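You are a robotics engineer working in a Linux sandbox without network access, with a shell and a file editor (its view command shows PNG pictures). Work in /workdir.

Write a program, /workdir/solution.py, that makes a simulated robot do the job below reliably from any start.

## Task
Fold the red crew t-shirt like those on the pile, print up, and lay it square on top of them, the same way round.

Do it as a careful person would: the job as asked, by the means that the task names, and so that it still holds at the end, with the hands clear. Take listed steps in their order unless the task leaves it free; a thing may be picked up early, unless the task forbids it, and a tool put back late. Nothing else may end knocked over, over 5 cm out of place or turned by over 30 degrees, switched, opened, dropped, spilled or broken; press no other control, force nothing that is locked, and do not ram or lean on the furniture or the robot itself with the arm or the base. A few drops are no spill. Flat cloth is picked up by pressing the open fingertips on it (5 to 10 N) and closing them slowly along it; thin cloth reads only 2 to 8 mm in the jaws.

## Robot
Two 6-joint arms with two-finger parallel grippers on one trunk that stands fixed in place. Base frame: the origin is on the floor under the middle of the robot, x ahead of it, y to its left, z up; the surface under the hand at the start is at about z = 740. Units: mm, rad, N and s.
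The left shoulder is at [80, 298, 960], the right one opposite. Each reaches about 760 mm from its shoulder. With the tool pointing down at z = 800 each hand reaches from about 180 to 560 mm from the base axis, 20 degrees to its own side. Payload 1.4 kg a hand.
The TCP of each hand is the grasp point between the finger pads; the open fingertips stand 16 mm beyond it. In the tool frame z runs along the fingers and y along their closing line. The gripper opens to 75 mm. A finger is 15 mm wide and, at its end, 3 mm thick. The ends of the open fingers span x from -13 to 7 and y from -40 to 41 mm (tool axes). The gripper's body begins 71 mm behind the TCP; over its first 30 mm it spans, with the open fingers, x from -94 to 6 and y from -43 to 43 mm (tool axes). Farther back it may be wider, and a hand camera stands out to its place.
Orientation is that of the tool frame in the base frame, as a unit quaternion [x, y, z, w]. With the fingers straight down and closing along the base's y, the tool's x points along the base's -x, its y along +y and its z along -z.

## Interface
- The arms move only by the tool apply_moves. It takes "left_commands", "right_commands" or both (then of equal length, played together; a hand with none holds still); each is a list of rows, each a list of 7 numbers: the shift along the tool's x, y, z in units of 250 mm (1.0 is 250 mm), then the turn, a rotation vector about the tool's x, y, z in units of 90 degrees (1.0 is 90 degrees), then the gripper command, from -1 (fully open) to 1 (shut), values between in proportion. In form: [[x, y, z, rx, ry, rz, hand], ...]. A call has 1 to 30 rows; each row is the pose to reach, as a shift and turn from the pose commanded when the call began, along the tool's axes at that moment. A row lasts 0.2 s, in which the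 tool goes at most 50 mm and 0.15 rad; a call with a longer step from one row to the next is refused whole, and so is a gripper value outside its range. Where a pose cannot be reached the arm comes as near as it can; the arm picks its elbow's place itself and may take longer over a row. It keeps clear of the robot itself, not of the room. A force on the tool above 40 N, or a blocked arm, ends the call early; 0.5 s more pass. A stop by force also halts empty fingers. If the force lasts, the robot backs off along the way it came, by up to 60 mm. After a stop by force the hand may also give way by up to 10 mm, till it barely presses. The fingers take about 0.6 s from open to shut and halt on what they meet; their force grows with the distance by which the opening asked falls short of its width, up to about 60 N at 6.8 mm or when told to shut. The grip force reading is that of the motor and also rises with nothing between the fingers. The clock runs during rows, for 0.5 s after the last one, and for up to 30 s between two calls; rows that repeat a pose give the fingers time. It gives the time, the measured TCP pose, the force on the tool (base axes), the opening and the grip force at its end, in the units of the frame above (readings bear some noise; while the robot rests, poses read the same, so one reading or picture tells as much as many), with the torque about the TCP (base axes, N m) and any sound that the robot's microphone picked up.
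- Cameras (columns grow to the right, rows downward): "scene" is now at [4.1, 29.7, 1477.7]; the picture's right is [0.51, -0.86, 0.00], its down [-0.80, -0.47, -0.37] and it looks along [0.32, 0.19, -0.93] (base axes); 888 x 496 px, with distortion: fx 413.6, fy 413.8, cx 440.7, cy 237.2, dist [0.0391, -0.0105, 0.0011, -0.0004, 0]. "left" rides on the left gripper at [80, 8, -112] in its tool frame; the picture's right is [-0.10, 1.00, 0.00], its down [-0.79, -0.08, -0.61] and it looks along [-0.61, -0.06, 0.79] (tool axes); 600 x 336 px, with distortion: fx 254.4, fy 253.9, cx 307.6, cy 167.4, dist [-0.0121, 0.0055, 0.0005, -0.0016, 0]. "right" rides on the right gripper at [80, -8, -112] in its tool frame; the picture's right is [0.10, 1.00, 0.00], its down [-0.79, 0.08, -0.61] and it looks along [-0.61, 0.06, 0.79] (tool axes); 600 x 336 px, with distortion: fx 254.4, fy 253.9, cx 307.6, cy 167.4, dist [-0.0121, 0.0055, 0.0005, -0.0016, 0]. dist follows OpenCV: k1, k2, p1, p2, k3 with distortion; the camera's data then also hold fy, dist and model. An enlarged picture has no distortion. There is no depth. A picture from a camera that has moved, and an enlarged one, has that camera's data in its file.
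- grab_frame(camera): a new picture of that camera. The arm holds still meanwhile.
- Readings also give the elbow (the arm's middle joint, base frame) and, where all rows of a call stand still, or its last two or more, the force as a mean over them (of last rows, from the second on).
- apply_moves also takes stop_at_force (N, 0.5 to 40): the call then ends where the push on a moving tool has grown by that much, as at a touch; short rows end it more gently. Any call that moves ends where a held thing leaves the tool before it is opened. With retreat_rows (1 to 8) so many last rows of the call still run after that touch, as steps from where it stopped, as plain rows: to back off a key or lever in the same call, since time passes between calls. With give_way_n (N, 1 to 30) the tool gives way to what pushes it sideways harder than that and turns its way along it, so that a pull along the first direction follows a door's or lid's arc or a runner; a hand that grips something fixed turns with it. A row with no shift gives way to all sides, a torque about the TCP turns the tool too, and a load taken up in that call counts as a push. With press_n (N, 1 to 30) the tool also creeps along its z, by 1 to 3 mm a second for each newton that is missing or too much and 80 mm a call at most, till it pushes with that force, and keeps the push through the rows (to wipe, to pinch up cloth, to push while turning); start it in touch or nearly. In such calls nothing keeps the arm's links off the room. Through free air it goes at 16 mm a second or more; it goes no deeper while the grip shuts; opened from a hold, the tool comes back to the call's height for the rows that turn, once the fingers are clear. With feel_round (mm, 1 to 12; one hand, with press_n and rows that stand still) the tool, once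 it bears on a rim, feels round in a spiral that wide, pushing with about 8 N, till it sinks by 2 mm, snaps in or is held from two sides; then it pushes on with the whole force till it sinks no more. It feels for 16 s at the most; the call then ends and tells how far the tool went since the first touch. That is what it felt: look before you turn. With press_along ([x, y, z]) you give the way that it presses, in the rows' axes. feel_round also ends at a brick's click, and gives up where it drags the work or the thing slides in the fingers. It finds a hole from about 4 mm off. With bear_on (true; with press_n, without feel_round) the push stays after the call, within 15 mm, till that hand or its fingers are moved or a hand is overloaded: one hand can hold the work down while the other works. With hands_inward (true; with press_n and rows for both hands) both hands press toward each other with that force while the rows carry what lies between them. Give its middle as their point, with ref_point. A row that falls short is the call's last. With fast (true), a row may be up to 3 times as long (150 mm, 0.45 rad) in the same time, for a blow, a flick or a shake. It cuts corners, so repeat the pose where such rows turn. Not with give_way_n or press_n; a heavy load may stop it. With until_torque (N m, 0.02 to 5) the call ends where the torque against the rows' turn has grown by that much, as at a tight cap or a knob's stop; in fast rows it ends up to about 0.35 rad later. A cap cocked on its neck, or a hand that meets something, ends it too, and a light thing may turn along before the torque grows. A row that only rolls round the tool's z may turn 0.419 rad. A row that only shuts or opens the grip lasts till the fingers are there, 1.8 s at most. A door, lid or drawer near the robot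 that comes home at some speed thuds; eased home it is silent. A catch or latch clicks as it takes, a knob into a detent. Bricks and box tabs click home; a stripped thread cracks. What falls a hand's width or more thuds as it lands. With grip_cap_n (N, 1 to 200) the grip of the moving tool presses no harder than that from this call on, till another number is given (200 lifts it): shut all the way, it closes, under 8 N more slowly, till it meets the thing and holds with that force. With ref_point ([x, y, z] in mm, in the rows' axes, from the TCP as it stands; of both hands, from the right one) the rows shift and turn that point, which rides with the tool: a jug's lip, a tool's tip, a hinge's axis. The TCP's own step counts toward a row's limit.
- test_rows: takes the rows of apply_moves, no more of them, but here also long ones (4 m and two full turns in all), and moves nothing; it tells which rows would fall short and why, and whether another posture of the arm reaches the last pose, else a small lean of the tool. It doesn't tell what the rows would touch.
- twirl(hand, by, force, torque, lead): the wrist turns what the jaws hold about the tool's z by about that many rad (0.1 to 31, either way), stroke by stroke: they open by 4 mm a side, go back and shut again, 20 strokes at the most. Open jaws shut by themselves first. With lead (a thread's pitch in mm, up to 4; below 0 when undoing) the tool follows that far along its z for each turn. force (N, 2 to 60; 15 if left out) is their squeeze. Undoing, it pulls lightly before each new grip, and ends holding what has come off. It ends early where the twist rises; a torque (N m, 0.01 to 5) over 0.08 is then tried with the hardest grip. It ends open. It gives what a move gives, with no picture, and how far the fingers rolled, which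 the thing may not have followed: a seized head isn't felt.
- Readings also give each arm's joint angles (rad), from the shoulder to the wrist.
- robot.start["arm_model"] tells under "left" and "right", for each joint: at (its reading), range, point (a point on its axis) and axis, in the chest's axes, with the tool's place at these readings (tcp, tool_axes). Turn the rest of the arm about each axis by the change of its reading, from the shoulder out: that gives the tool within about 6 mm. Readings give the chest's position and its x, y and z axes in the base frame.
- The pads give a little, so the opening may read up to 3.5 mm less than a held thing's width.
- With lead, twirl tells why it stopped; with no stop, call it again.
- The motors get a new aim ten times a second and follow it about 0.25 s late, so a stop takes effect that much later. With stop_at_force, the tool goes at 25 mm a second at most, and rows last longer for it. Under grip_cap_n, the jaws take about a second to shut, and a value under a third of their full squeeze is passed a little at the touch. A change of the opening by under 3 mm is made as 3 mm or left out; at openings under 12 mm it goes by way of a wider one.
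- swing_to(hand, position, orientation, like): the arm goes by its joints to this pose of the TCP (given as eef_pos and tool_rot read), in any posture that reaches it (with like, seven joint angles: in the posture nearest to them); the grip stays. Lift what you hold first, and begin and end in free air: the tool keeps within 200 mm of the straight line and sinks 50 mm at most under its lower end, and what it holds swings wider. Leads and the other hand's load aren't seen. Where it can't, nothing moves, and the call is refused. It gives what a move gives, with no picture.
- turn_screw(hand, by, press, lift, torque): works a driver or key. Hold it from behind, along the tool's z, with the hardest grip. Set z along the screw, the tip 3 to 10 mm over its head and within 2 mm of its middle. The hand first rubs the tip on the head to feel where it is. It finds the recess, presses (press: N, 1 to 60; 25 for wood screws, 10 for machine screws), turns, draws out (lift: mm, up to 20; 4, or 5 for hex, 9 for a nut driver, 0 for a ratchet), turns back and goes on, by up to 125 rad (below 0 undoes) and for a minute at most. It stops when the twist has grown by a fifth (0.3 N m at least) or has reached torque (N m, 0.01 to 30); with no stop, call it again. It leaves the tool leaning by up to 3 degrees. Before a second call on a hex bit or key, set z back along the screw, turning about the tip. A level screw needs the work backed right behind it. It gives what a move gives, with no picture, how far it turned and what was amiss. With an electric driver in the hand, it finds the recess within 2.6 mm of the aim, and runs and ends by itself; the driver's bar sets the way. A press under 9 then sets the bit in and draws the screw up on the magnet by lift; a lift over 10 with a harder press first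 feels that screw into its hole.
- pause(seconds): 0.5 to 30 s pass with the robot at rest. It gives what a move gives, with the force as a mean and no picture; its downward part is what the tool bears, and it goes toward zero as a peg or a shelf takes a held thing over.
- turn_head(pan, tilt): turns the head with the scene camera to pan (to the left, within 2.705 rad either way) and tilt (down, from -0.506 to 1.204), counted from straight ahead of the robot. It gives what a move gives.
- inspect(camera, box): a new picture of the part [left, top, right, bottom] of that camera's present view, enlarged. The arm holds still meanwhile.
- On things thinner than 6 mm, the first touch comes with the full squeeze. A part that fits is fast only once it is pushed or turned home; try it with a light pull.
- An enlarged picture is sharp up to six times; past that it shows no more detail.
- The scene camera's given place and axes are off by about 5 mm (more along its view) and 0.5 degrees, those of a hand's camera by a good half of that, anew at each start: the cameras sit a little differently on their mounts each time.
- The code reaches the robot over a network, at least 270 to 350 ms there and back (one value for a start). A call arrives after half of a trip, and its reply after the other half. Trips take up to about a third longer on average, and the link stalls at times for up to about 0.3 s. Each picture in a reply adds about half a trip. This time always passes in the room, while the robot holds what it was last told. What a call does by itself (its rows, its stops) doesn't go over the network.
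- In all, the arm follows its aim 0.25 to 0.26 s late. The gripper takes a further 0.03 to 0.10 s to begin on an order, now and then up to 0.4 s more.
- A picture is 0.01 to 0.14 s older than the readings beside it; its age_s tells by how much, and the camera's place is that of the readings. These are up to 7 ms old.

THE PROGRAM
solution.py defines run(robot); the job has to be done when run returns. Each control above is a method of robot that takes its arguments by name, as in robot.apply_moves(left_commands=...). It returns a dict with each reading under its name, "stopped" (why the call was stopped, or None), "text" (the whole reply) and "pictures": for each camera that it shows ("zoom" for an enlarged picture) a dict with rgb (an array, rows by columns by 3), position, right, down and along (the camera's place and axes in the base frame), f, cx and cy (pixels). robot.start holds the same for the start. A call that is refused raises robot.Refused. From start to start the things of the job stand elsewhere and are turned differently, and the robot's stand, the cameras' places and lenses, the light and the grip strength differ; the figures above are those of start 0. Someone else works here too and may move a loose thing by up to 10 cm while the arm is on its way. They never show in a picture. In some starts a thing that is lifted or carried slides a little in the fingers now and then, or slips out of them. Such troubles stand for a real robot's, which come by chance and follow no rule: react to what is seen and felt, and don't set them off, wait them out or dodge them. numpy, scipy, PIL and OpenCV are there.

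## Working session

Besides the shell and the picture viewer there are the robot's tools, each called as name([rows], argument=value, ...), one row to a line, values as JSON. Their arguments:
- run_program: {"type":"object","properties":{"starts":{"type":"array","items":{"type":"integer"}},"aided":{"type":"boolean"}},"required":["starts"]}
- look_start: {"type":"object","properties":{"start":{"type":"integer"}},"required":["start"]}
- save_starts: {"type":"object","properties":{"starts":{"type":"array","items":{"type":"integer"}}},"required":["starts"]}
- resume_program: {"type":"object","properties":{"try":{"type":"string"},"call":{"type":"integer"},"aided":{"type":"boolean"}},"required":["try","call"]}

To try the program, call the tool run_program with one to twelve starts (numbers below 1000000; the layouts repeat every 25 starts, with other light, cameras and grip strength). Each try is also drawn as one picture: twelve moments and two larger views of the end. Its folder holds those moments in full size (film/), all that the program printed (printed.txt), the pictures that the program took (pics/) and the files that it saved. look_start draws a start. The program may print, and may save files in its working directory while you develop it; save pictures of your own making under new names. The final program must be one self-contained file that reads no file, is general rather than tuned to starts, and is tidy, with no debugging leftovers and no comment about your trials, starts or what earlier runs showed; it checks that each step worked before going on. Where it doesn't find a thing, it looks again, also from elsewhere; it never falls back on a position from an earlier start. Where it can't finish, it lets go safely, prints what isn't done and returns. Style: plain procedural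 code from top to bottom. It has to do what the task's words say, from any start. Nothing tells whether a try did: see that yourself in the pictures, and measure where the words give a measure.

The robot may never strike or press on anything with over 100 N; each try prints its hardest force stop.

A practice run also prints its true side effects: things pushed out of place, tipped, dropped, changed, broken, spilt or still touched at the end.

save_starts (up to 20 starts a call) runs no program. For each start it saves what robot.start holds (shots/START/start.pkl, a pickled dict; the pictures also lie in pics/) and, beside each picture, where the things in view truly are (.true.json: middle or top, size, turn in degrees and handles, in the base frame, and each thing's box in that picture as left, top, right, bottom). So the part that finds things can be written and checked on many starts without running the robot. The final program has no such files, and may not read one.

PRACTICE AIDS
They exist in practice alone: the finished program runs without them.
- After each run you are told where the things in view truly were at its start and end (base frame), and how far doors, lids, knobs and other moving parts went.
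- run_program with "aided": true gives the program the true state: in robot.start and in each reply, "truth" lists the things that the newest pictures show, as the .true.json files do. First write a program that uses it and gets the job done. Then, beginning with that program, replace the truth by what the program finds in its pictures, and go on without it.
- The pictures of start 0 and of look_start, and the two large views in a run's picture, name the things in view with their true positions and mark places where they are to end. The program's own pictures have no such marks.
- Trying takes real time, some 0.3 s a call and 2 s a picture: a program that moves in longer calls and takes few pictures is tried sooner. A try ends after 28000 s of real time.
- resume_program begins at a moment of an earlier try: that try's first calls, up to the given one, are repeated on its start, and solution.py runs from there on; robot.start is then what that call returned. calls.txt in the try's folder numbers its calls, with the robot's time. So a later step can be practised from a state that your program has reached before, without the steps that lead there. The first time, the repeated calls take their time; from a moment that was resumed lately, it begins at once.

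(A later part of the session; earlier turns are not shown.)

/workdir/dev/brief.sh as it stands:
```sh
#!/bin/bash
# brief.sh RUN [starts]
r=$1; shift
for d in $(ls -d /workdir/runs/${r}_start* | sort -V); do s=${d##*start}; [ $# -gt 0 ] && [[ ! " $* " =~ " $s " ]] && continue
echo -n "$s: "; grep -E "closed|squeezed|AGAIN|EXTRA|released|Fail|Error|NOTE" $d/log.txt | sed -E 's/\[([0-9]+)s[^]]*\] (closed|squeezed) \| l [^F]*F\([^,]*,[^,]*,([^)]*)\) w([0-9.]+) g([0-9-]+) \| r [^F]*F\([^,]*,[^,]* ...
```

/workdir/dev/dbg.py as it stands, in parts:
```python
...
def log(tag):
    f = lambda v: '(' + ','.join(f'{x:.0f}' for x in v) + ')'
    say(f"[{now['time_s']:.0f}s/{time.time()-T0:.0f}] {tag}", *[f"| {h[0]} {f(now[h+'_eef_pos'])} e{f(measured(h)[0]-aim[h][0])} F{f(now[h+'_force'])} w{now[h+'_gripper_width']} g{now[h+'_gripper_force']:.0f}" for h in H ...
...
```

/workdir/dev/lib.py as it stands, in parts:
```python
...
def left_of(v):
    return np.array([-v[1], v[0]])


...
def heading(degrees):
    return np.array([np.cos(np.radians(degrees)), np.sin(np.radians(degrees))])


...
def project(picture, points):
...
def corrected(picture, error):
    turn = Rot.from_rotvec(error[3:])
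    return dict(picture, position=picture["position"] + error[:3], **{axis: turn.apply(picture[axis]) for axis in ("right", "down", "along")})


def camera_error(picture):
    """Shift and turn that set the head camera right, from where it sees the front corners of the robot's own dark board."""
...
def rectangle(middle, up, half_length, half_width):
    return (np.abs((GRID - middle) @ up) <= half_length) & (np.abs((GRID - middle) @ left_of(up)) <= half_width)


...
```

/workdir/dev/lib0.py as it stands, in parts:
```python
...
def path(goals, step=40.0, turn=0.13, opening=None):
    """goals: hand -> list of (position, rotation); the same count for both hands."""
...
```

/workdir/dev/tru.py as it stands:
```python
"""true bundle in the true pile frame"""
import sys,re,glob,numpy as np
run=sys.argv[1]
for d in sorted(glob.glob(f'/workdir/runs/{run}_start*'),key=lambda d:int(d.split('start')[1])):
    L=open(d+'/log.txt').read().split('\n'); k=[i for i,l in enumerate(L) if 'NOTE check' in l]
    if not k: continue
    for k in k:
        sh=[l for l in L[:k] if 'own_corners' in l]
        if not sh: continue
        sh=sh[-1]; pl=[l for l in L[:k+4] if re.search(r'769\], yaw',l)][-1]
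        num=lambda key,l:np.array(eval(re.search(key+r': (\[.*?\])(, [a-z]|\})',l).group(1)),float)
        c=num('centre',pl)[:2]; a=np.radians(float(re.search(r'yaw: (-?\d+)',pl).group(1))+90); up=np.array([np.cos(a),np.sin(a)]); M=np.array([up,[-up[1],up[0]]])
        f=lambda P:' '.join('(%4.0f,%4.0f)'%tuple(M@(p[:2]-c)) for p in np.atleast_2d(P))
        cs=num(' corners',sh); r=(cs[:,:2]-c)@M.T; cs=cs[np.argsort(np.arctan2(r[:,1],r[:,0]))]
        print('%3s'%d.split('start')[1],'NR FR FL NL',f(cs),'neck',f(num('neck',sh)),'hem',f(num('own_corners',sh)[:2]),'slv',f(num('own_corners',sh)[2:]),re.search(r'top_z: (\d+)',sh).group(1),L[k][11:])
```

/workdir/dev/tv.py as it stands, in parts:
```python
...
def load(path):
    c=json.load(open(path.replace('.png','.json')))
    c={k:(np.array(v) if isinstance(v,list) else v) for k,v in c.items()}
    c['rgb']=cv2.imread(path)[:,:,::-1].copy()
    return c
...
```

```bash
cd /workdir; bash dev/brief.sh 012; python3 dev/tru.py 012; for s in 1 2 3 4 5 6 8 9 10 11 14 19; do echo -n "$s: "; head -1 runs/012_start$s/log.txt | tr '\n' ' '; grep -A1 patted runs/012_start$s/log.txt | grep -o "top_z: [0-9]*" | tr '\n' ' '; grep lengths runs/012_start$s/log.txt | sed -n 2,3p | tr '\n' ' '; echo; done; R=1.3 C=4 python3 dev/fin.py 012 1,2,3,4,5,6,8,9,10,11,14,19 -5; cp /tmp/a.png /tmp/b.png;  R=1.3 C=4 python3 dev/fin.py 012 1,2,3,4,5,6,8,9,10,11,14,19 -4
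```

```text
1: NOTE spread True @17 4.1(6N,g59) 7.4(8N,g42) | NOTE halve @47 2.4(8N,g58) 0.0(11N,g42)    EXTRA stopped in row 2 (right hand): the held thing left the tool; the commanded pose is now the measured one {} @55 2.4(-0N,g58) 2.6(7N,g58) | NOTE slid [ 12. -13.] 2 @104 2.4(9N,g58) 5.3(10N,g55) | NOTE check [10.  4.] -1 [ 206. -196.  144. -148.] NOTE check [11.  6.] 0 [ 206. -196.  146. -149.] NOTE slid [ 0. -8.] 3 
2: NOTE spread True @17 3.0(12N,g59) 8.3(7N,g43) | NOTE halve @48 2.5(9N,g59) 0.6(7N,g40) @56 2.4(0N,g59) 3.0(10N,g59) | NOTE slid [-8. 10.] 0 @104 4.6(10N,g58) 5.8(10N,g46) | NOTE check [-0. -5.] 2 [ 191. -201.  137. -148.] NOTE check [-0. -4.] 2 [ 191. -201.  138. -149.] NOTE slid [11. -8.] -1 
3: NOTE spread True @19 3.8(6N,g19) 8.3(7N,g43) | NOTE halve @48 1.8(10N,g38) 2.7(7N,g43) | NOTE slid [-20.   4.] -1 @103 4.2(8N,g50) 7.8(9N,g8) | NOTE check [-5. -1.] 1 [ 184. -201.  137. -157.] NOTE check [-4.  0.] 1 [ 184. -201.  137. -160.] NOTE slid [24. -2.] -2 
4: NOTE spread True @17 3.8(11N,g58) 9.2(9N,g40) | NOTE halve @52 2.0(8N,g58) 2.0(10N,g58) | NOTE slid [-2.  6.] 0 @101 3.4(7N,g44) 4.3(8N,g56) | NOTE check [12. -9.] -3 [ 214. -201.  139. -148.] NOTE the shirt lies folded on the pile, but stands out beyond it NOTE check [12. -8.] -3 [ 215. -201.  139. -149.] NOTE slid [ 5. -5.] -3 
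5: NOTE spread True @16 4.2(7N,g56) 5.5(7N,g52) | NOTE halve @51 3.2(8N,g43) 2.8(7N,g56) | NOTE slid [-15.  17.] 1    EXTRA None {'right hand out of reach, approached as far as the arm can': 'row 6 (row 6: the arm would meet the other arm; short by 14.0 mm and 0.03    EXTRA None {'right hand out of reach, approached as far as the arm can': 'row 1 (row 1: the arm would meet the other arm; short by 27.0 mm and 0.05 @99 46.0(6N,g0) 58.2(5N,g0) | NOTE check [-7.  4.] 2 [ 196. -198.  131. -162.] NOTE check [-7.  4.] 2 [ 196. -199.  131. -162.] NOTE slid [ 14. -13.] -11 
6: NOTE spread True @19 3.6(6N,g50) 8.0(5N,g18) | NOTE halve @52 2.0(8N,g48) 3.2(9N,g33) | NOTE slid [-14.  17.] 3 @104 8.4(11N,g5) 3.6(8N,g50) @115 3.2(-1N,g32) 7.2(9N,g12) | NOTE check [  7. -10.] 1 [ 198. -201.  137. -160.] NOTE check [ 6. -9.] 0 [ 198. -201.  138. -164.]    EXTRA stopped in row 27 (right hand): the force on the tool passed its limit at 40 N (the readings are from after the stop); the commanded pose is  NOTE slid [19.  9.] -5 
8: NOTE spread True @16 3.2(4N,g54) 7.0(8N,g44) | NOTE halve @45 2.0(7N,g54) 2.8(7N,g54) | NOTE slid [1. 4.] 5 @93 3.6(8N,g54) 4.8(9N,g47) | NOTE check [-10.   1.] 5 [ 189. -196.  139. -145.] NOTE check [-10.   2.] 4 [ 189. -196.  139. -146.] NOTE slid [-32.  -6.] -3 NOTE slid [-7. -2.] 0 
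9: NOTE spread True @17 4.0(7N,g51) 7.3(7N,g43) | NOTE halve @48 2.0(7N,g51) 2.6(8N,g51) | NOTE slid [3. 8.] 2 @96 4.6(11N,g46) 4.3(9N,g51) | NOTE check [ 7. -0.] -3 [ 195. -200.  141. -143.] NOTE check [7. 1.] -3 [ 192. -200.  141. -143.] NOTE slid [  2. -14.] 0 
10: NOTE spread True @17 4.1(8N,g54) 6.8(8N,g44) | NOTE halve @52 2.0(10N,g53) 3.4(9N,g54) | NOTE slid [-4.  7.] 0 @100 3.7(8N,g44) 4.1(8N,g47) | NOTE check [-12.  -6.] 3 [ 180. -199.  138. -150.] NOTE check [-11.  -6.] 3 [ 179. -199.  139. -151.] NOTE slid [  1. -10.] -4 
11: NOTE spread True @17 4.0(5N,g59) 7.5(7N,g42) | NOTE halve @46 2.0(8N,g58) 2.5(8N,g59) | NOTE slid [-1. 14.] 1 @94 2.9(8N,g59) 3.6(10N,g54)    EXTRA None {'right hand out of reach, approached as far as the arm can': 'row 7 (row 7: the arm would meet the other arm; short by 14.0 mm and 0.03    EXTRA None {'right hand out of reach, approached as far as the arm can': 'row 1 (row 1: the arm would meet the other arm; short by 29.0 mm and 0.07 @101 2.7(-1N,g59) 62.8(5N,g0) | NOTE check [  7. -14.] 3 [ 209. -201.  139. -156.] NOTE check [  7. -13.] 3 [ 210. -201.  139. -158.] NOTE slid [ 4. -3.] -1 
14: NOTE spread True @18 4.0(8N,g48) 3.4(6N,g52) | NOTE halve @52 2.7(8N,g52) 0.0(8N,g24) @60 2.7(-1N,g52) 1.1(9N,g52) | NOTE slid [-13.  14.] -3 @109 4.0(8N,g52) 7.6(9N,g43) | NOTE check [-11.   6.] 9 [ 180. -201.  137. -146.] NOTE check [-14.   8.] 10 [ 179. -201.  137. -146.] NOTE slid [ -2. -25.] -9 
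19: NOTE spread True @16 3.6(6N,g59) 7.0(9N,g42) | NOTE halve @49 1.8(10N,g60) 3.6(8N,g51) | NOTE slid [-16.  12.] 2 @99 4.7(9N,g52) 5.5(9N,g49) | NOTE check [-3. -6.] -2 [ 188. -203.  138. -152.] NOTE check [-3. -5.] -1 [ 186. -203.  138. -153.] NOTE slid [30. -8.] 1 
  1 NR FR FL NL (-160,-110) ( 147,-130) ( 175, 132) (-150, 116) neck ( 168,  -4) hem ( 168,  21) ( 140, -80) slv (  40,  56) (  58, -63) 822 [10.  4.] -1 [ 206. -196.  144. -148.]
  1 NR FR FL NL (-161,-108) ( 137,-141) ( 175, 132) (-149, 120) neck ( 169,  -3) hem ( 169,  21) ( 140, -80) slv (  40,  56) (  58, -63) 818 [11.  6.] 0 [ 206. -196.  146. -149.]
  2 NR FR FL NL (-170,-128) ( 154,-127) ( 151, 135) (-176, 109) neck ( 166,   1) hem ( 143,  28) ( 134, -32) slv (  34,  55) (  40, -82) 817 [-0. -5.] 2 [ 191. -201.  137. -148.]
  2 NR FR FL NL (-171,-132) ( 147,-136) ( 151, 137) (-175, 114) neck ( 166,   1) hem ( 143,  28) ( 134, -32) slv (  34,  55) (  40, -82) 810 [-0. -4.] 2 [ 191. -201.  138. -149.]
  3 NR FR FL NL (-179,-146) ( 146,-131) ( 151, 123) (-181, 105) neck ( 161,   0) hem ( 105,  -9) (  97, -87) slv (  22,  29) (  28,-100) 828 [-5. -1.] 1 [ 184. -201.  137. -157.]
  3 NR FR FL NL (-180,-145) ( 145,-133) ( 151, 123) (-184, 107) neck ( 161,   0) hem ( 105,  -9) (  97, -87) slv (  22,  29) (  28,-100) 819 [-4.  0.] 1 [ 184. -201.  137. -160.]
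  4 NR FR FL NL (-188,-124) ( 144,-137) ( 172, 117) (-167, 108) neck ( 183, -20) hem ( 132,  -5) ( 120, -57) slv (  39,  50) (  57, -76) 819 [12. -9.] -3 [ 214. -201.  139. -148.]
  4 NR FR FL NL (-187,-125) ( 144,-140) ( 172, 117) (-168, 109) neck ( 182, -20) hem ( 132,  -5) ( 120, -57) slv (  39,  50) (  57, -76) 818 [12. -8.] -3 [ 215. -201.  139. -149.]
  5 NR FR FL NL (-185, -86) ( 117,-144) ( 153, 116) (-162, 111) neck ( 153,   7) hem ( 156, -12) ( 131, -45) slv (  48,  58) (  27,-108) 828 [-7.  4.] 2 [ 196. -198.  131. -162.]
  5 NR FR FL NL (-184, -86) ( 117,-146) ( 153, 117) (-162, 113) neck ( 153,   7) hem ( 156, -12) ( 131, -45) slv (  48,  58) (  29,-108) 819 [-7.  4.] 2 [ 196. -199.  131. -162.]
  6 NR FR FL NL (-176,-124) ( 151,-142) ( 159, 116) (-163, 116) neck ( 171, -22) hem ( 128,  17) (  71,-127) slv (  54,  26) (  50, -79) 828 [  7. -10.] 1 [ 198. -201.  137. -160.]
  6 NR FR FL NL (-178,-126) ( 144,-159) ( 159, 117) (-162, 118) neck ( 172, -20) hem ( 128,  17) (  71,-128) slv (  54,  26) (  50, -79) 812 [ 6. -9.] 0 [ 198. -201.  138. -164.]
  8 NR FR FL NL (-162,-130) ( 142,-123) ( 141, 136) (-179, 118) neck ( 163, -10) hem ( 119,  27) ( 127, -47) slv (  16,  45) (  41, -71) 825 [-10.   1.] 5 [ 189. -196.  139. -145.]
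  8 NR FR FL NL (-175,-121) ( 145,-125) ( 142, 136) (-178, 117) neck ( 163, -10) hem ( 119,  27) ( 127, -47) slv (  16,  45) (  42, -70) 814 [-10.   2.] 4 [ 189. -196.  139. -146.]
  9 NR FR FL NL (-171,-119) ( 145,-126) ( 144, 137) (-176, 118) neck ( 166,  -8) hem (  69,  -9) (  79, -10) slv (  28,  55) (  38, -76) 833 [ 7. -0.] -3 [ 195. -200.  141. -143.]
  9 NR FR FL NL (-172,-120) ( 145,-127) ( 144, 137) (-179, 122) neck ( 166,  -8) hem (  69,  -9) (  79, -10) slv (  28,  54) (  38, -76) 824 [7. 1.] -3 [ 192. -200.  141. -143.]
 10 NR FR FL NL (-176,-129) ( 142,-126) ( 140, 135) (-191, 117) neck ( 153,   3) hem ( 105,  11) ( 122, -57) slv (  28,  53) (  16, -71) 822 [-12.  -6.] 3 [ 180. -199.  138. -150.]
 10 NR FR FL NL (-168,-141) ( 142,-128) ( 141, 136) (-190, 121) neck ( 153,   3) hem ( 105,  11) ( 122, -57) slv (  28,  53) (  16, -71) 814 [-11.  -6.] 3 [ 179. -199.  139. -151.]
 11 NR FR FL NL (-170,-115) ( 146,-148) ( 155, 120) (-163, 114) neck ( 176,  -5) hem ( 149,  16) ( 130, -58) slv (  46,  31) (  34, -66) 831 [  7. -14.] 3 [ 209. -201.  139. -156.]
 11 NR FR FL NL (-173,-116) ( 146,-148) ( 154, 121) (-164, 114) neck ( 176,  -6) hem ( 149,  16) ( 130, -58) slv (  46,  31) (  34, -66) 818 [  7. -13.] 3 [ 210. -201.  139. -158.]
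 14 NR FR FL NL (-152,-126) ( 143,-114) ( 152, 112) (-176,  99) neck ( 141,  31) hem (  86, -68) ( 106,-109) slv (  31,  29) ( -10,-105) 834 [-11.   6.] 9 [ 180. -201.  137. -146.]
 14 NR FR FL NL (-152,-130) ( 147,-115) ( 129, 133) (-178, 102) neck ( 141,  32) hem (  85, -67) ( 105,-100) slv (  31,  30) ( -10,-105) 824 [-14.   8.] 10 [ 179. -201.  137. -146.]
 19 NR FR FL NL (-179,-128) ( 146,-135) ( 153, 127) (-172, 121) neck ( 163, -16) hem ( 133,  33) ( 128, -58) slv (  32,  44) (  44, -77) 821 [-3. -6.] -2 [ 188. -203.  138. -152.]
 19 NR FR FL NL (-181,-130) ( 141,-151) ( 153, 127) (-170, 125) neck ( 164, -16) hem ( 133,  33) ( 128, -58) slv (  32,  44) (  44, -77) 809 [-3. -5.] -1 [ 186. -203.  138. -153.]
1: {'depth': 216, 'sway': 7, 'a': 46, 'stretch': 10, 'gyr': 1} top_z: 822 top_z: 820 top_z: 818 lengths [306.0, 312.0, 301.0] unevenness 0.27 lengths [163.0, 163.0, 164.0] unevenness 0.14 
2: {'depth': 222, 'sway': 7, 'a': 46, 'stretch': 10, 'gyr': 1} top_z: 817 top_z: 814 top_z: 810 lengths [304.0, 298.0, 297.0] unevenness 0.4 lengths [165.0, 165.0, 165.0] unevenness 0.14 
3: {'depth': 216, 'sway': 11, 'a': 46, 'stretch': 13, 'gyr': 1} top_z: 828 top_z: 828 top_z: 819 lengths [299.0, 302.0, 305.0] unevenness 0.2 lengths [171.0, 173.0, 175.0] unevenness 0.0 
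4: {'depth': 222, 'sway': 7, 'a': 46, 'stretch': 13, 'gyr': 1} top_z: 819 top_z: 818 top_z: 818 lengths [308.0, 311.0, 311.0] unevenness 0.15 lengths [175.0, 181.0, 182.0] unevenness 0.1 
5: {'depth': 216, 'sway': 7, 'a': 46, 'stretch': 10, 'gyr': 1} top_z: 828 top_z: 828 top_z: 819 lengths [311.0, 304.0, 300.0] unevenness 0.3 lengths [165.0, 163.0, 161.0] unevenness 0.05 
6: {'depth': 222, 'sway': 11, 'a': 46, 'stretch': 10, 'gyr': 1} top_z: 828 top_z: 815 top_z: 812 lengths [311.0, 317.0, 318.0] unevenness 0.35 lengths [177.0, 180.0, 179.0] unevenness 0.3 
8: {'depth': 216, 'sway': 7, 'a': 54, 'stretch': 13, 'gyr': 1} top_z: 825 top_z: 819 top_z: 814 lengths [310.0, 305.0, 308.0] unevenness 0.35 lengths [175.0, 177.0, 173.0] unevenness 0.56 
9: {'depth': 222, 'sway': 7, 'a': 54, 'stretch': 13, 'gyr': 1} top_z: 833 top_z: 827 top_z: 824 lengths [311.0, 304.0, 315.0] unevenness 0.15 lengths [173.0, 175.0, 169.0] unevenness 0.21 
10: {'depth': 216, 'sway': 11, 'a': 54, 'stretch': 10, 'gyr': 1} top_z: 822 top_z: 817 top_z: 814 lengths [308.0, 307.0, 307.0] unevenness 0.2 lengths [169.0, 167.0, 172.0] unevenness 0.05 
11: {'depth': 222, 'sway': 7, 'a': 54, 'stretch': 10, 'gyr': 1} top_z: 831 top_z: 827 top_z: 818 lengths [314.0, 304.0, 292.0] unevenness 0.23 lengths [170.0, 169.0, 168.0] unevenness 0.36 
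14: {'depth': 216, 'sway': 7, 'a': 54, 'stretch': 13, 'gyr': 1} top_z: 834 top_z: 834 top_z: 824 lengths [314.0, 297.0, 286.0] unevenness 0.55 lengths [147.0, 154.0, 164.0] unevenness 0.23 
19: {'depth': 222, 'sway': 11, 'a': 54, 'stretch': 13, 'gyr': 1} top_z: 821 top_z: 814 top_z: 809 lengths [310.0, 303.0, 300.0] unevenness 0.15 lengths [168.0, 170.0, 171.0] unevenness 0.25 
```

View /tmp/b.png

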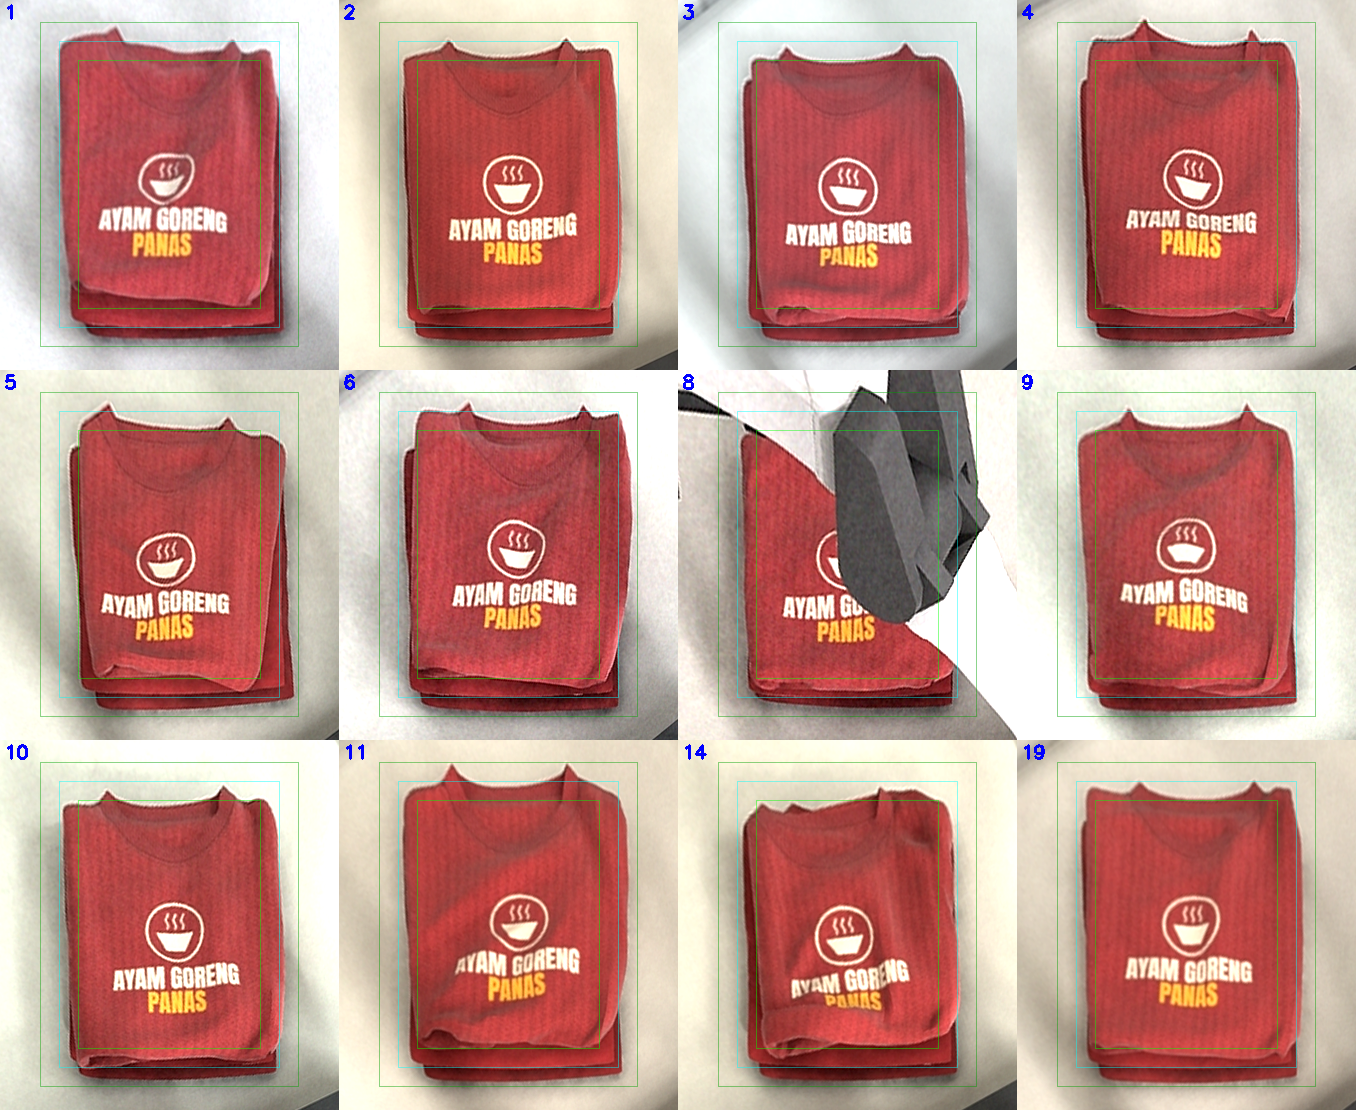

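View /tmp/a.png

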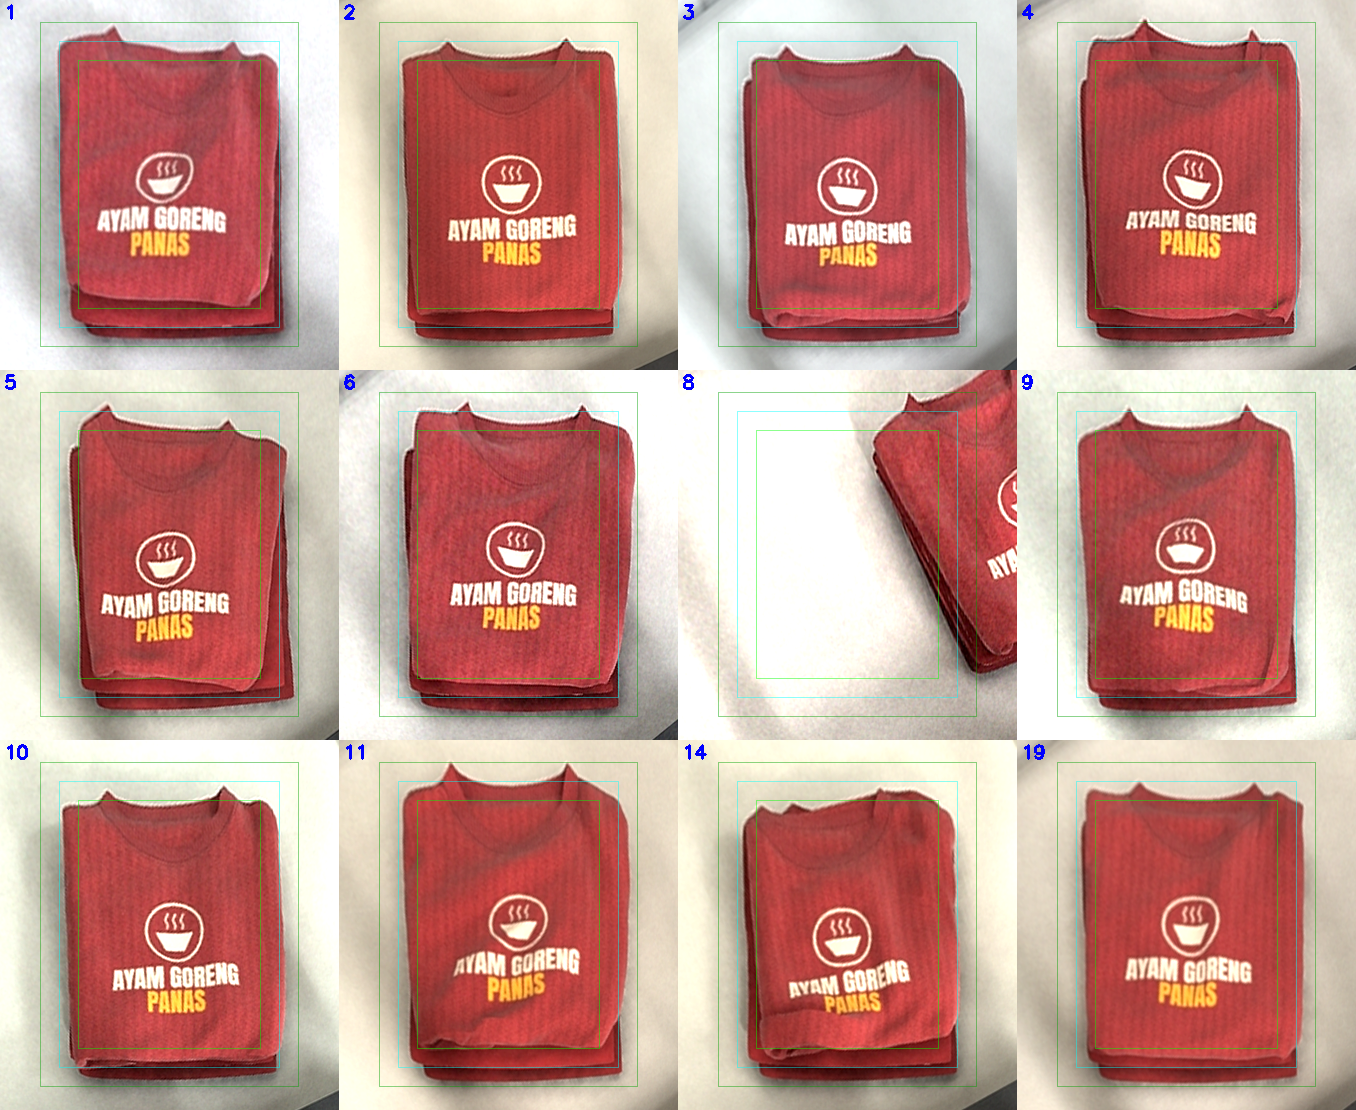

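```bash
cd /workdir; cat shots/0/pics/*scene*.true.json | tr -d ' \n' | cut -c1-1500; echo; for s in 5 6 14; do echo == $s; sed -n '/TARGET/,$p' runs/012_start$s/log.txt | grep -v own_corners | grep -v patted | uniq | cut -c1-260; done; cat > /tmp/p.py <<'E'
import sys,glob,re,cv2,numpy as np
sys.path.insert(0,'/workdir/dev')
from tv import load
import lib as S
S.say=lambda *a:None
ims=[]
for s in (2,10,4):
    d=f'/workdir/runs/012_start{s}'; err=S.camera_error(load(sorted(glob.glob(d+'/pics/*_scene.png'))[1]))
    t=open(d+'/log.txt').read(); t=t[t.index('TARGET'):]; m=re.search(r'centre: \[(\S+), (\S+), 769\], yaw: (-?\d+)',t)
    c0,up=np.array([float(m[1]),float(m[2])]),S.heading(float(m[3])+90)
    c=S.corrected(load(sorted(glob.glob(d+'/pics/*_zoom.png'))[8]),err); res=.8
    A,L=np.meshgrid(np.arange(240,-240,-res),np.arange(200,-200,-res),indexing='ij')
    P=np.dstack([c0+A[...,None]*up+L[...,None]*S.left_of(up),A*0+776]); uv=S.project(c,P).astype(np.float32)
    im=cv2.remap(c['rgb'],uv[...,0],uv[...,1],cv2.INTER_CUBIC)[:,:,::-1].copy(); im=np.clip(im*1.3,0,255).astype(np.uint8)
    px=lambda a,l:(int((200-l)/res),int((240-a)/res))
    cv2.rectangle(im,px(186,143),px(-186,-143),(255,255,0),1); ims.append(im)
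cv2.imwrite('/tmp/a.png',np.hstack(ims))
E
python3 /tmp/p.py; python3 - <<'E'
import glob,cv2,numpy as np
ims=[]
for s in (2,9,11,14):
    fs=sorted(glob.glob(f'/workdir/runs/012_start{s}/pics/*_left.png'))[1:]
    ims.append(np.hstack([cv2.resize(np.clip(cv2.imread(f)[20:260,80:520]*1.3,0,255).astype(np.uint8),None,fx=1.6,fy=1.6,interpolation=cv2.INTER_CUBIC) for f in fs]))
cv2.imwrite('/tmp/b.png',np.vstack(ims))
E
```

```text
{"time_s":0.0,"things":[{"name":"redcrewt-shirt","centre":[478.0,155.0,757.0],"corners":[[365.0,-91.0,749.0],[689.0,52.0,754.0],[595.0,341.0,746.0],[270.0,361.0,746.0]],"top_z":803.0,"own_corners":[[236.0,265.0,742.0],[375.0,-86.0,742.0],[610.0,-15.0,766.0],[487.0,338.0,753.0]],"lies_open":0.45,"neck":[653.0,185.0,742.0],"box":[365,63,614,254]},{"name":"foldedcrewt-shirt","centre":[536.0,-340.0,769.0],"size":[286.0,372.0,20.0],"yaw":-80.0,"tilt":0,"foot_top_z":[760.0,779.0],"box":[677,153,857,361]},{"name":"foldedcrewt-shirt","centre":[538.0,-327.0,749.0],"size":[286.0,372.0,20.0],"yaw":-83.0,"tilt":0,"foot_top_z":[736.0,762.0],"box":[663,158,834,367]}]}

== 5
TARGET 496.0 -265.8 -37.09781296660387
pinch left [286.  94.] -20 -20 0
pinch right [563.  77.] 16 16 36
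[95s/1281] hover | l (285,94,821) e(2,-1,6) F(-1,-0,1) w46.0 g0 | r (550,74,818) e(-2,0,3) F(-8,-7,-1) w58.5 g0
   truth {centre: [496, -268, 769], yaw: -126}
   truth {centre: [484, -268, 749], yaw: -125}
disturbed 0.0
   EXTRA None {'right hand out of reach, approached as far as the arm can': 'row 6 (row 6: the arm would meet the other arm; short by 14.0 mm and 0.035 rad)'}
[98s/1324] touched | l (284,95,762) e(0,0,0) F(-1,0,2) w46.0 g0 | r (555,77,769) e(0,0,0) F(-7,-5,3) w58.5 g0
   EXTRA None {'right hand out of reach, approached as far as the arm can': 'row 1 (row 1: the arm would meet the other arm; short by 27.0 mm and 0.052 rad)'}
[99s/1367] closed | l (284,95,760) e(0,0,0) F(0,0,6) w46.0 g0 | r (555,79,769) e(0,0,0) F(4,3,5) w58.2 g0
[101s/1452] raised | l (280,100,764) e(-3,5,-10) F(-1,1,2) w2.8 g56 | r (550,76,769) e(-2,3,-5) F(6,6,3) w6.0 g45
[109s/1772] hanging | l (302,-276,1249) e(20,-7,-36) F(2,-0,0) w2.8 g56 | r (523,-435,1273) e(13,23,-18) F(-2,2,-0) w5.8 g43
   truth {centre: [493, -279, 769], yaw: -125}
   truth {centre: [482, -280, 749], yaw: -124}
[119s/2149] down | l (298,-260,813) e(12,-1,4) F(1,1,6) w2.8 g56 | r (518,-439,813) e(-1,6,3) F(2,2,4) w5.8 g43
[132s/2587] released | l (119,556,1009) e(0,0,0) F(-1,-3,-3) w29.8 g0 | r (121,-560,1028) e(0,0,-0) F(0,-1,1) w29.8 g0
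NOTE check [-7.  4.] 2 [ 196. -198.  131. -162.]
   truth {centre: [482, -280, 749], yaw: -124}
   truth {centre: [493, -279, 769], yaw: -125}
   truth {centre: [482, -280, 749], yaw: -124}
   truth {centre: [493, -279, 769], yaw: -125}
NOTE check [-7.  4.] 2 [ 196. -199.  131. -162.]
   truth {centre: [493, -279, 769], yaw: -125}
   truth {centre: [482, -280, 749], yaw: -124}
disturbed 0.0
   truth {centre: [448, -435, 769], yaw: -87}
   truth {centre: [451, -422, 749], yaw: -92}
NOTE slid [ 14. -13.] -11
== 6
TARGET 485.6 -268.2 -39.14101853855305
pinch left [275.  94.] -20 -20 0
pinch right [562.  59.] 13 13 34
[95s/1511] hover | l (271,91,820) e(-1,-4,5) F(0,-0,1) w46.0 g0 | r (549,55,821) e(-2,-2,6) F(0,-0,0) w58.0 g0
   truth {centre: [487, -271, 769], yaw: -129}
   truth {centre: [474, -272, 749], yaw: -129}
disturbed 0.0
[97s/1553] touched | l (266,93,760) e(-0,-7,9) F(-1,-0,3) w46.0 g0 | r (549,58,762) e(14,11,37) F(-8,-7,6) w58.0 g0
[104s/1805] closed | l (267,98,759) e(5,-9,17) F(1,-0,11) w8.4 g5 | r (552,61,761) e(25,18,51) F(-2,-2,8) w3.6 g50
[105s/1872] raised | l (270,94,776) e(-3,-1,2) F(4,-1,-2) w3.2 g32 | r (547,56,773) e(-4,-0,-1) F(7,6,-2) w3.6 g50
pinch right [550.  61.] 13 13 32
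[107s/1929] hover | l (270,94,776) e(-2,-1,2) F(2,0,-1) w3.2 g32 | r (540,54,818) e(1,-4,2) F(9,7,-1) w63.2 g0
[109s/2005] touched | l (270,94,777) e(-2,-1,2) F(0,-0,-1) w3.2 g32 | r (537,57,762) e(13,9,35) F(-7,-6,6) w63.2 g0
[115s/2251] closed | l (271,92,776) e(-1,-3,2) F(2,-0,-1) w3.2 g32 | r (540,64,760) e(27,22,55) F(-2,-2,9) w7.2 g12
[117s/2322] raised | l (271,92,776) e(-1,-3,2) F(1,-1,0) w3.2 g32 | r (536,57,774) e(-3,-1,-1) F(8,6,-1) w7.2 g11
[125s/2676] hanging | l (274,-257,1279) e(12,0,-8) F(4,-4,3) w3.2 g31 | r (487,-455,1284) e(-6,6,-6) F(-1,3,2) w7.2 g11
   truth {centre: [487, -271, 769], yaw: -129}
   truth {centre: [474, -272, 749], yaw: -129}
[135s/3066] down | l (275,-256,825) e(7,-8,15) F(5,-8,0) w3.2 g32 | r (496,-438,808) e(-7,11,-3) F(2,2,-0) w7.2 g11
[148s/3331] released | l (116,558,1001) e(0,0,0) F(-1,-4,-3) w30.4 g0 | r (118,-560,1000) e(-0,-0,0) F(0,0,1) w30.0 g0
NOTE check [  7. -10.] 1 [ 198. -201.  137. -160.]
   truth {centre: [474, -272, 749], yaw: -129}
   truth {centre: [487, -271, 769], yaw: -129}
   truth {centre: [474, -272, 749], yaw: -129}
   truth {centre: [487, -271, 769], yaw: -129}
NOTE check [ 6. -9.] 0 [ 198. -201.  138. -164.]
   truth {centre: [487, -271, 769], yaw: -129}
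   truth {centre: [474, -272, 749], yaw: -129}
disturbed 0.0
   EXTRA stopped in row 27 (right hand): the force on the tool passed its limit at 40 N (the readings are from after the stop); the commanded pose is now the measured one {}
   truth {centre: [384, -419, 769], yaw: -98}
   truth {centre: [384, -425, 749], yaw: -100}
NOTE slid [19.  9.] -5
== 14
TARGET 465.1 -219.3 -28.840469797377907
pinch left [289.  93.] -20 -20 0
pinch right [547.  62.] 13 13 30
[103s/1514] hover | l (287,92,821) e(0,-3,6) F(-1,1,1) w54.3 g0 | r (537,60,820) e(-0,1,4) F(-7,-7,-1) w57.9 g0
   truth {centre: [465, -222, 769], yaw: -119}
   truth {centre: [458, -221, 749], yaw: -117}
disturbed 0.0
[106s/1558] touched | l (286,94,761) e(5,-6,10) F(-1,-0,5) w54.3 g0 | r (541,67,772) e(19,16,45) F(5,4,11) w57.8 g0
[109s/1713] closed | l (287,96,760) e(9,-7,15) F(0,-1,8) w4.0 g52 | r (539,70,771) e(17,20,44) F(2,2,9) w7.6 g43
[110s/1797] raised | l (288,94,776) e(1,-1,1) F(1,0,-1) w3.9 g52 | r (532,64,783) e(-5,4,8) F(-6,-5,0) w7.5 g42
[119s/2136] hanging | l (293,-253,1265) e(25,6,-21) F(2,5,-8) w3.6 g51 | r (498,-395,1283) e(-12,14,-8) F(-9,4,-6) w7.0 g44
   truth {centre: [465, -222, 769], yaw: -119}
   truth {centre: [458, -221, 749], yaw: -117}
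[129s/2700] down | l (287,-251,822) e(16,-1,12) F(-2,9,0) w3.6 g51 | r (522,-383,818) e(5,12,8) F(4,1,4) w7.0 g44
[142s/3027] released | l (118,559,999) e(0,0,0) F(-0,-4,-2) w29.5 g0 | r (118,-556,1004) e(0,-0,-0) F(1,-2,1) w30.0 g0
NOTE check [-11.   6.] 9 [ 180. -201.  137. -146.]
   truth {centre: [458, -221, 749], yaw: -117}
   truth {centre: [465, -222, 769], yaw: -119}
   truth {centre: [458, -221, 749], yaw: -117}
   truth {centre: [465, -222, 769], yaw: -119}
   truth {centre: [458, -221, 749], yaw: -117}
NOTE check [-14.   8.] 10 [ 179. -201.  137. -146.]
   truth {centre: [465, -222, 769], yaw: -119}
   truth {centre: [458, -221, 749], yaw: -117}
disturbed 0.0
   truth {centre: [423, -358, 769], yaw: -89}
   truth {centre: [431, -302, 749], yaw: -100}
NOTE slid [ -2. -25.] -9
```

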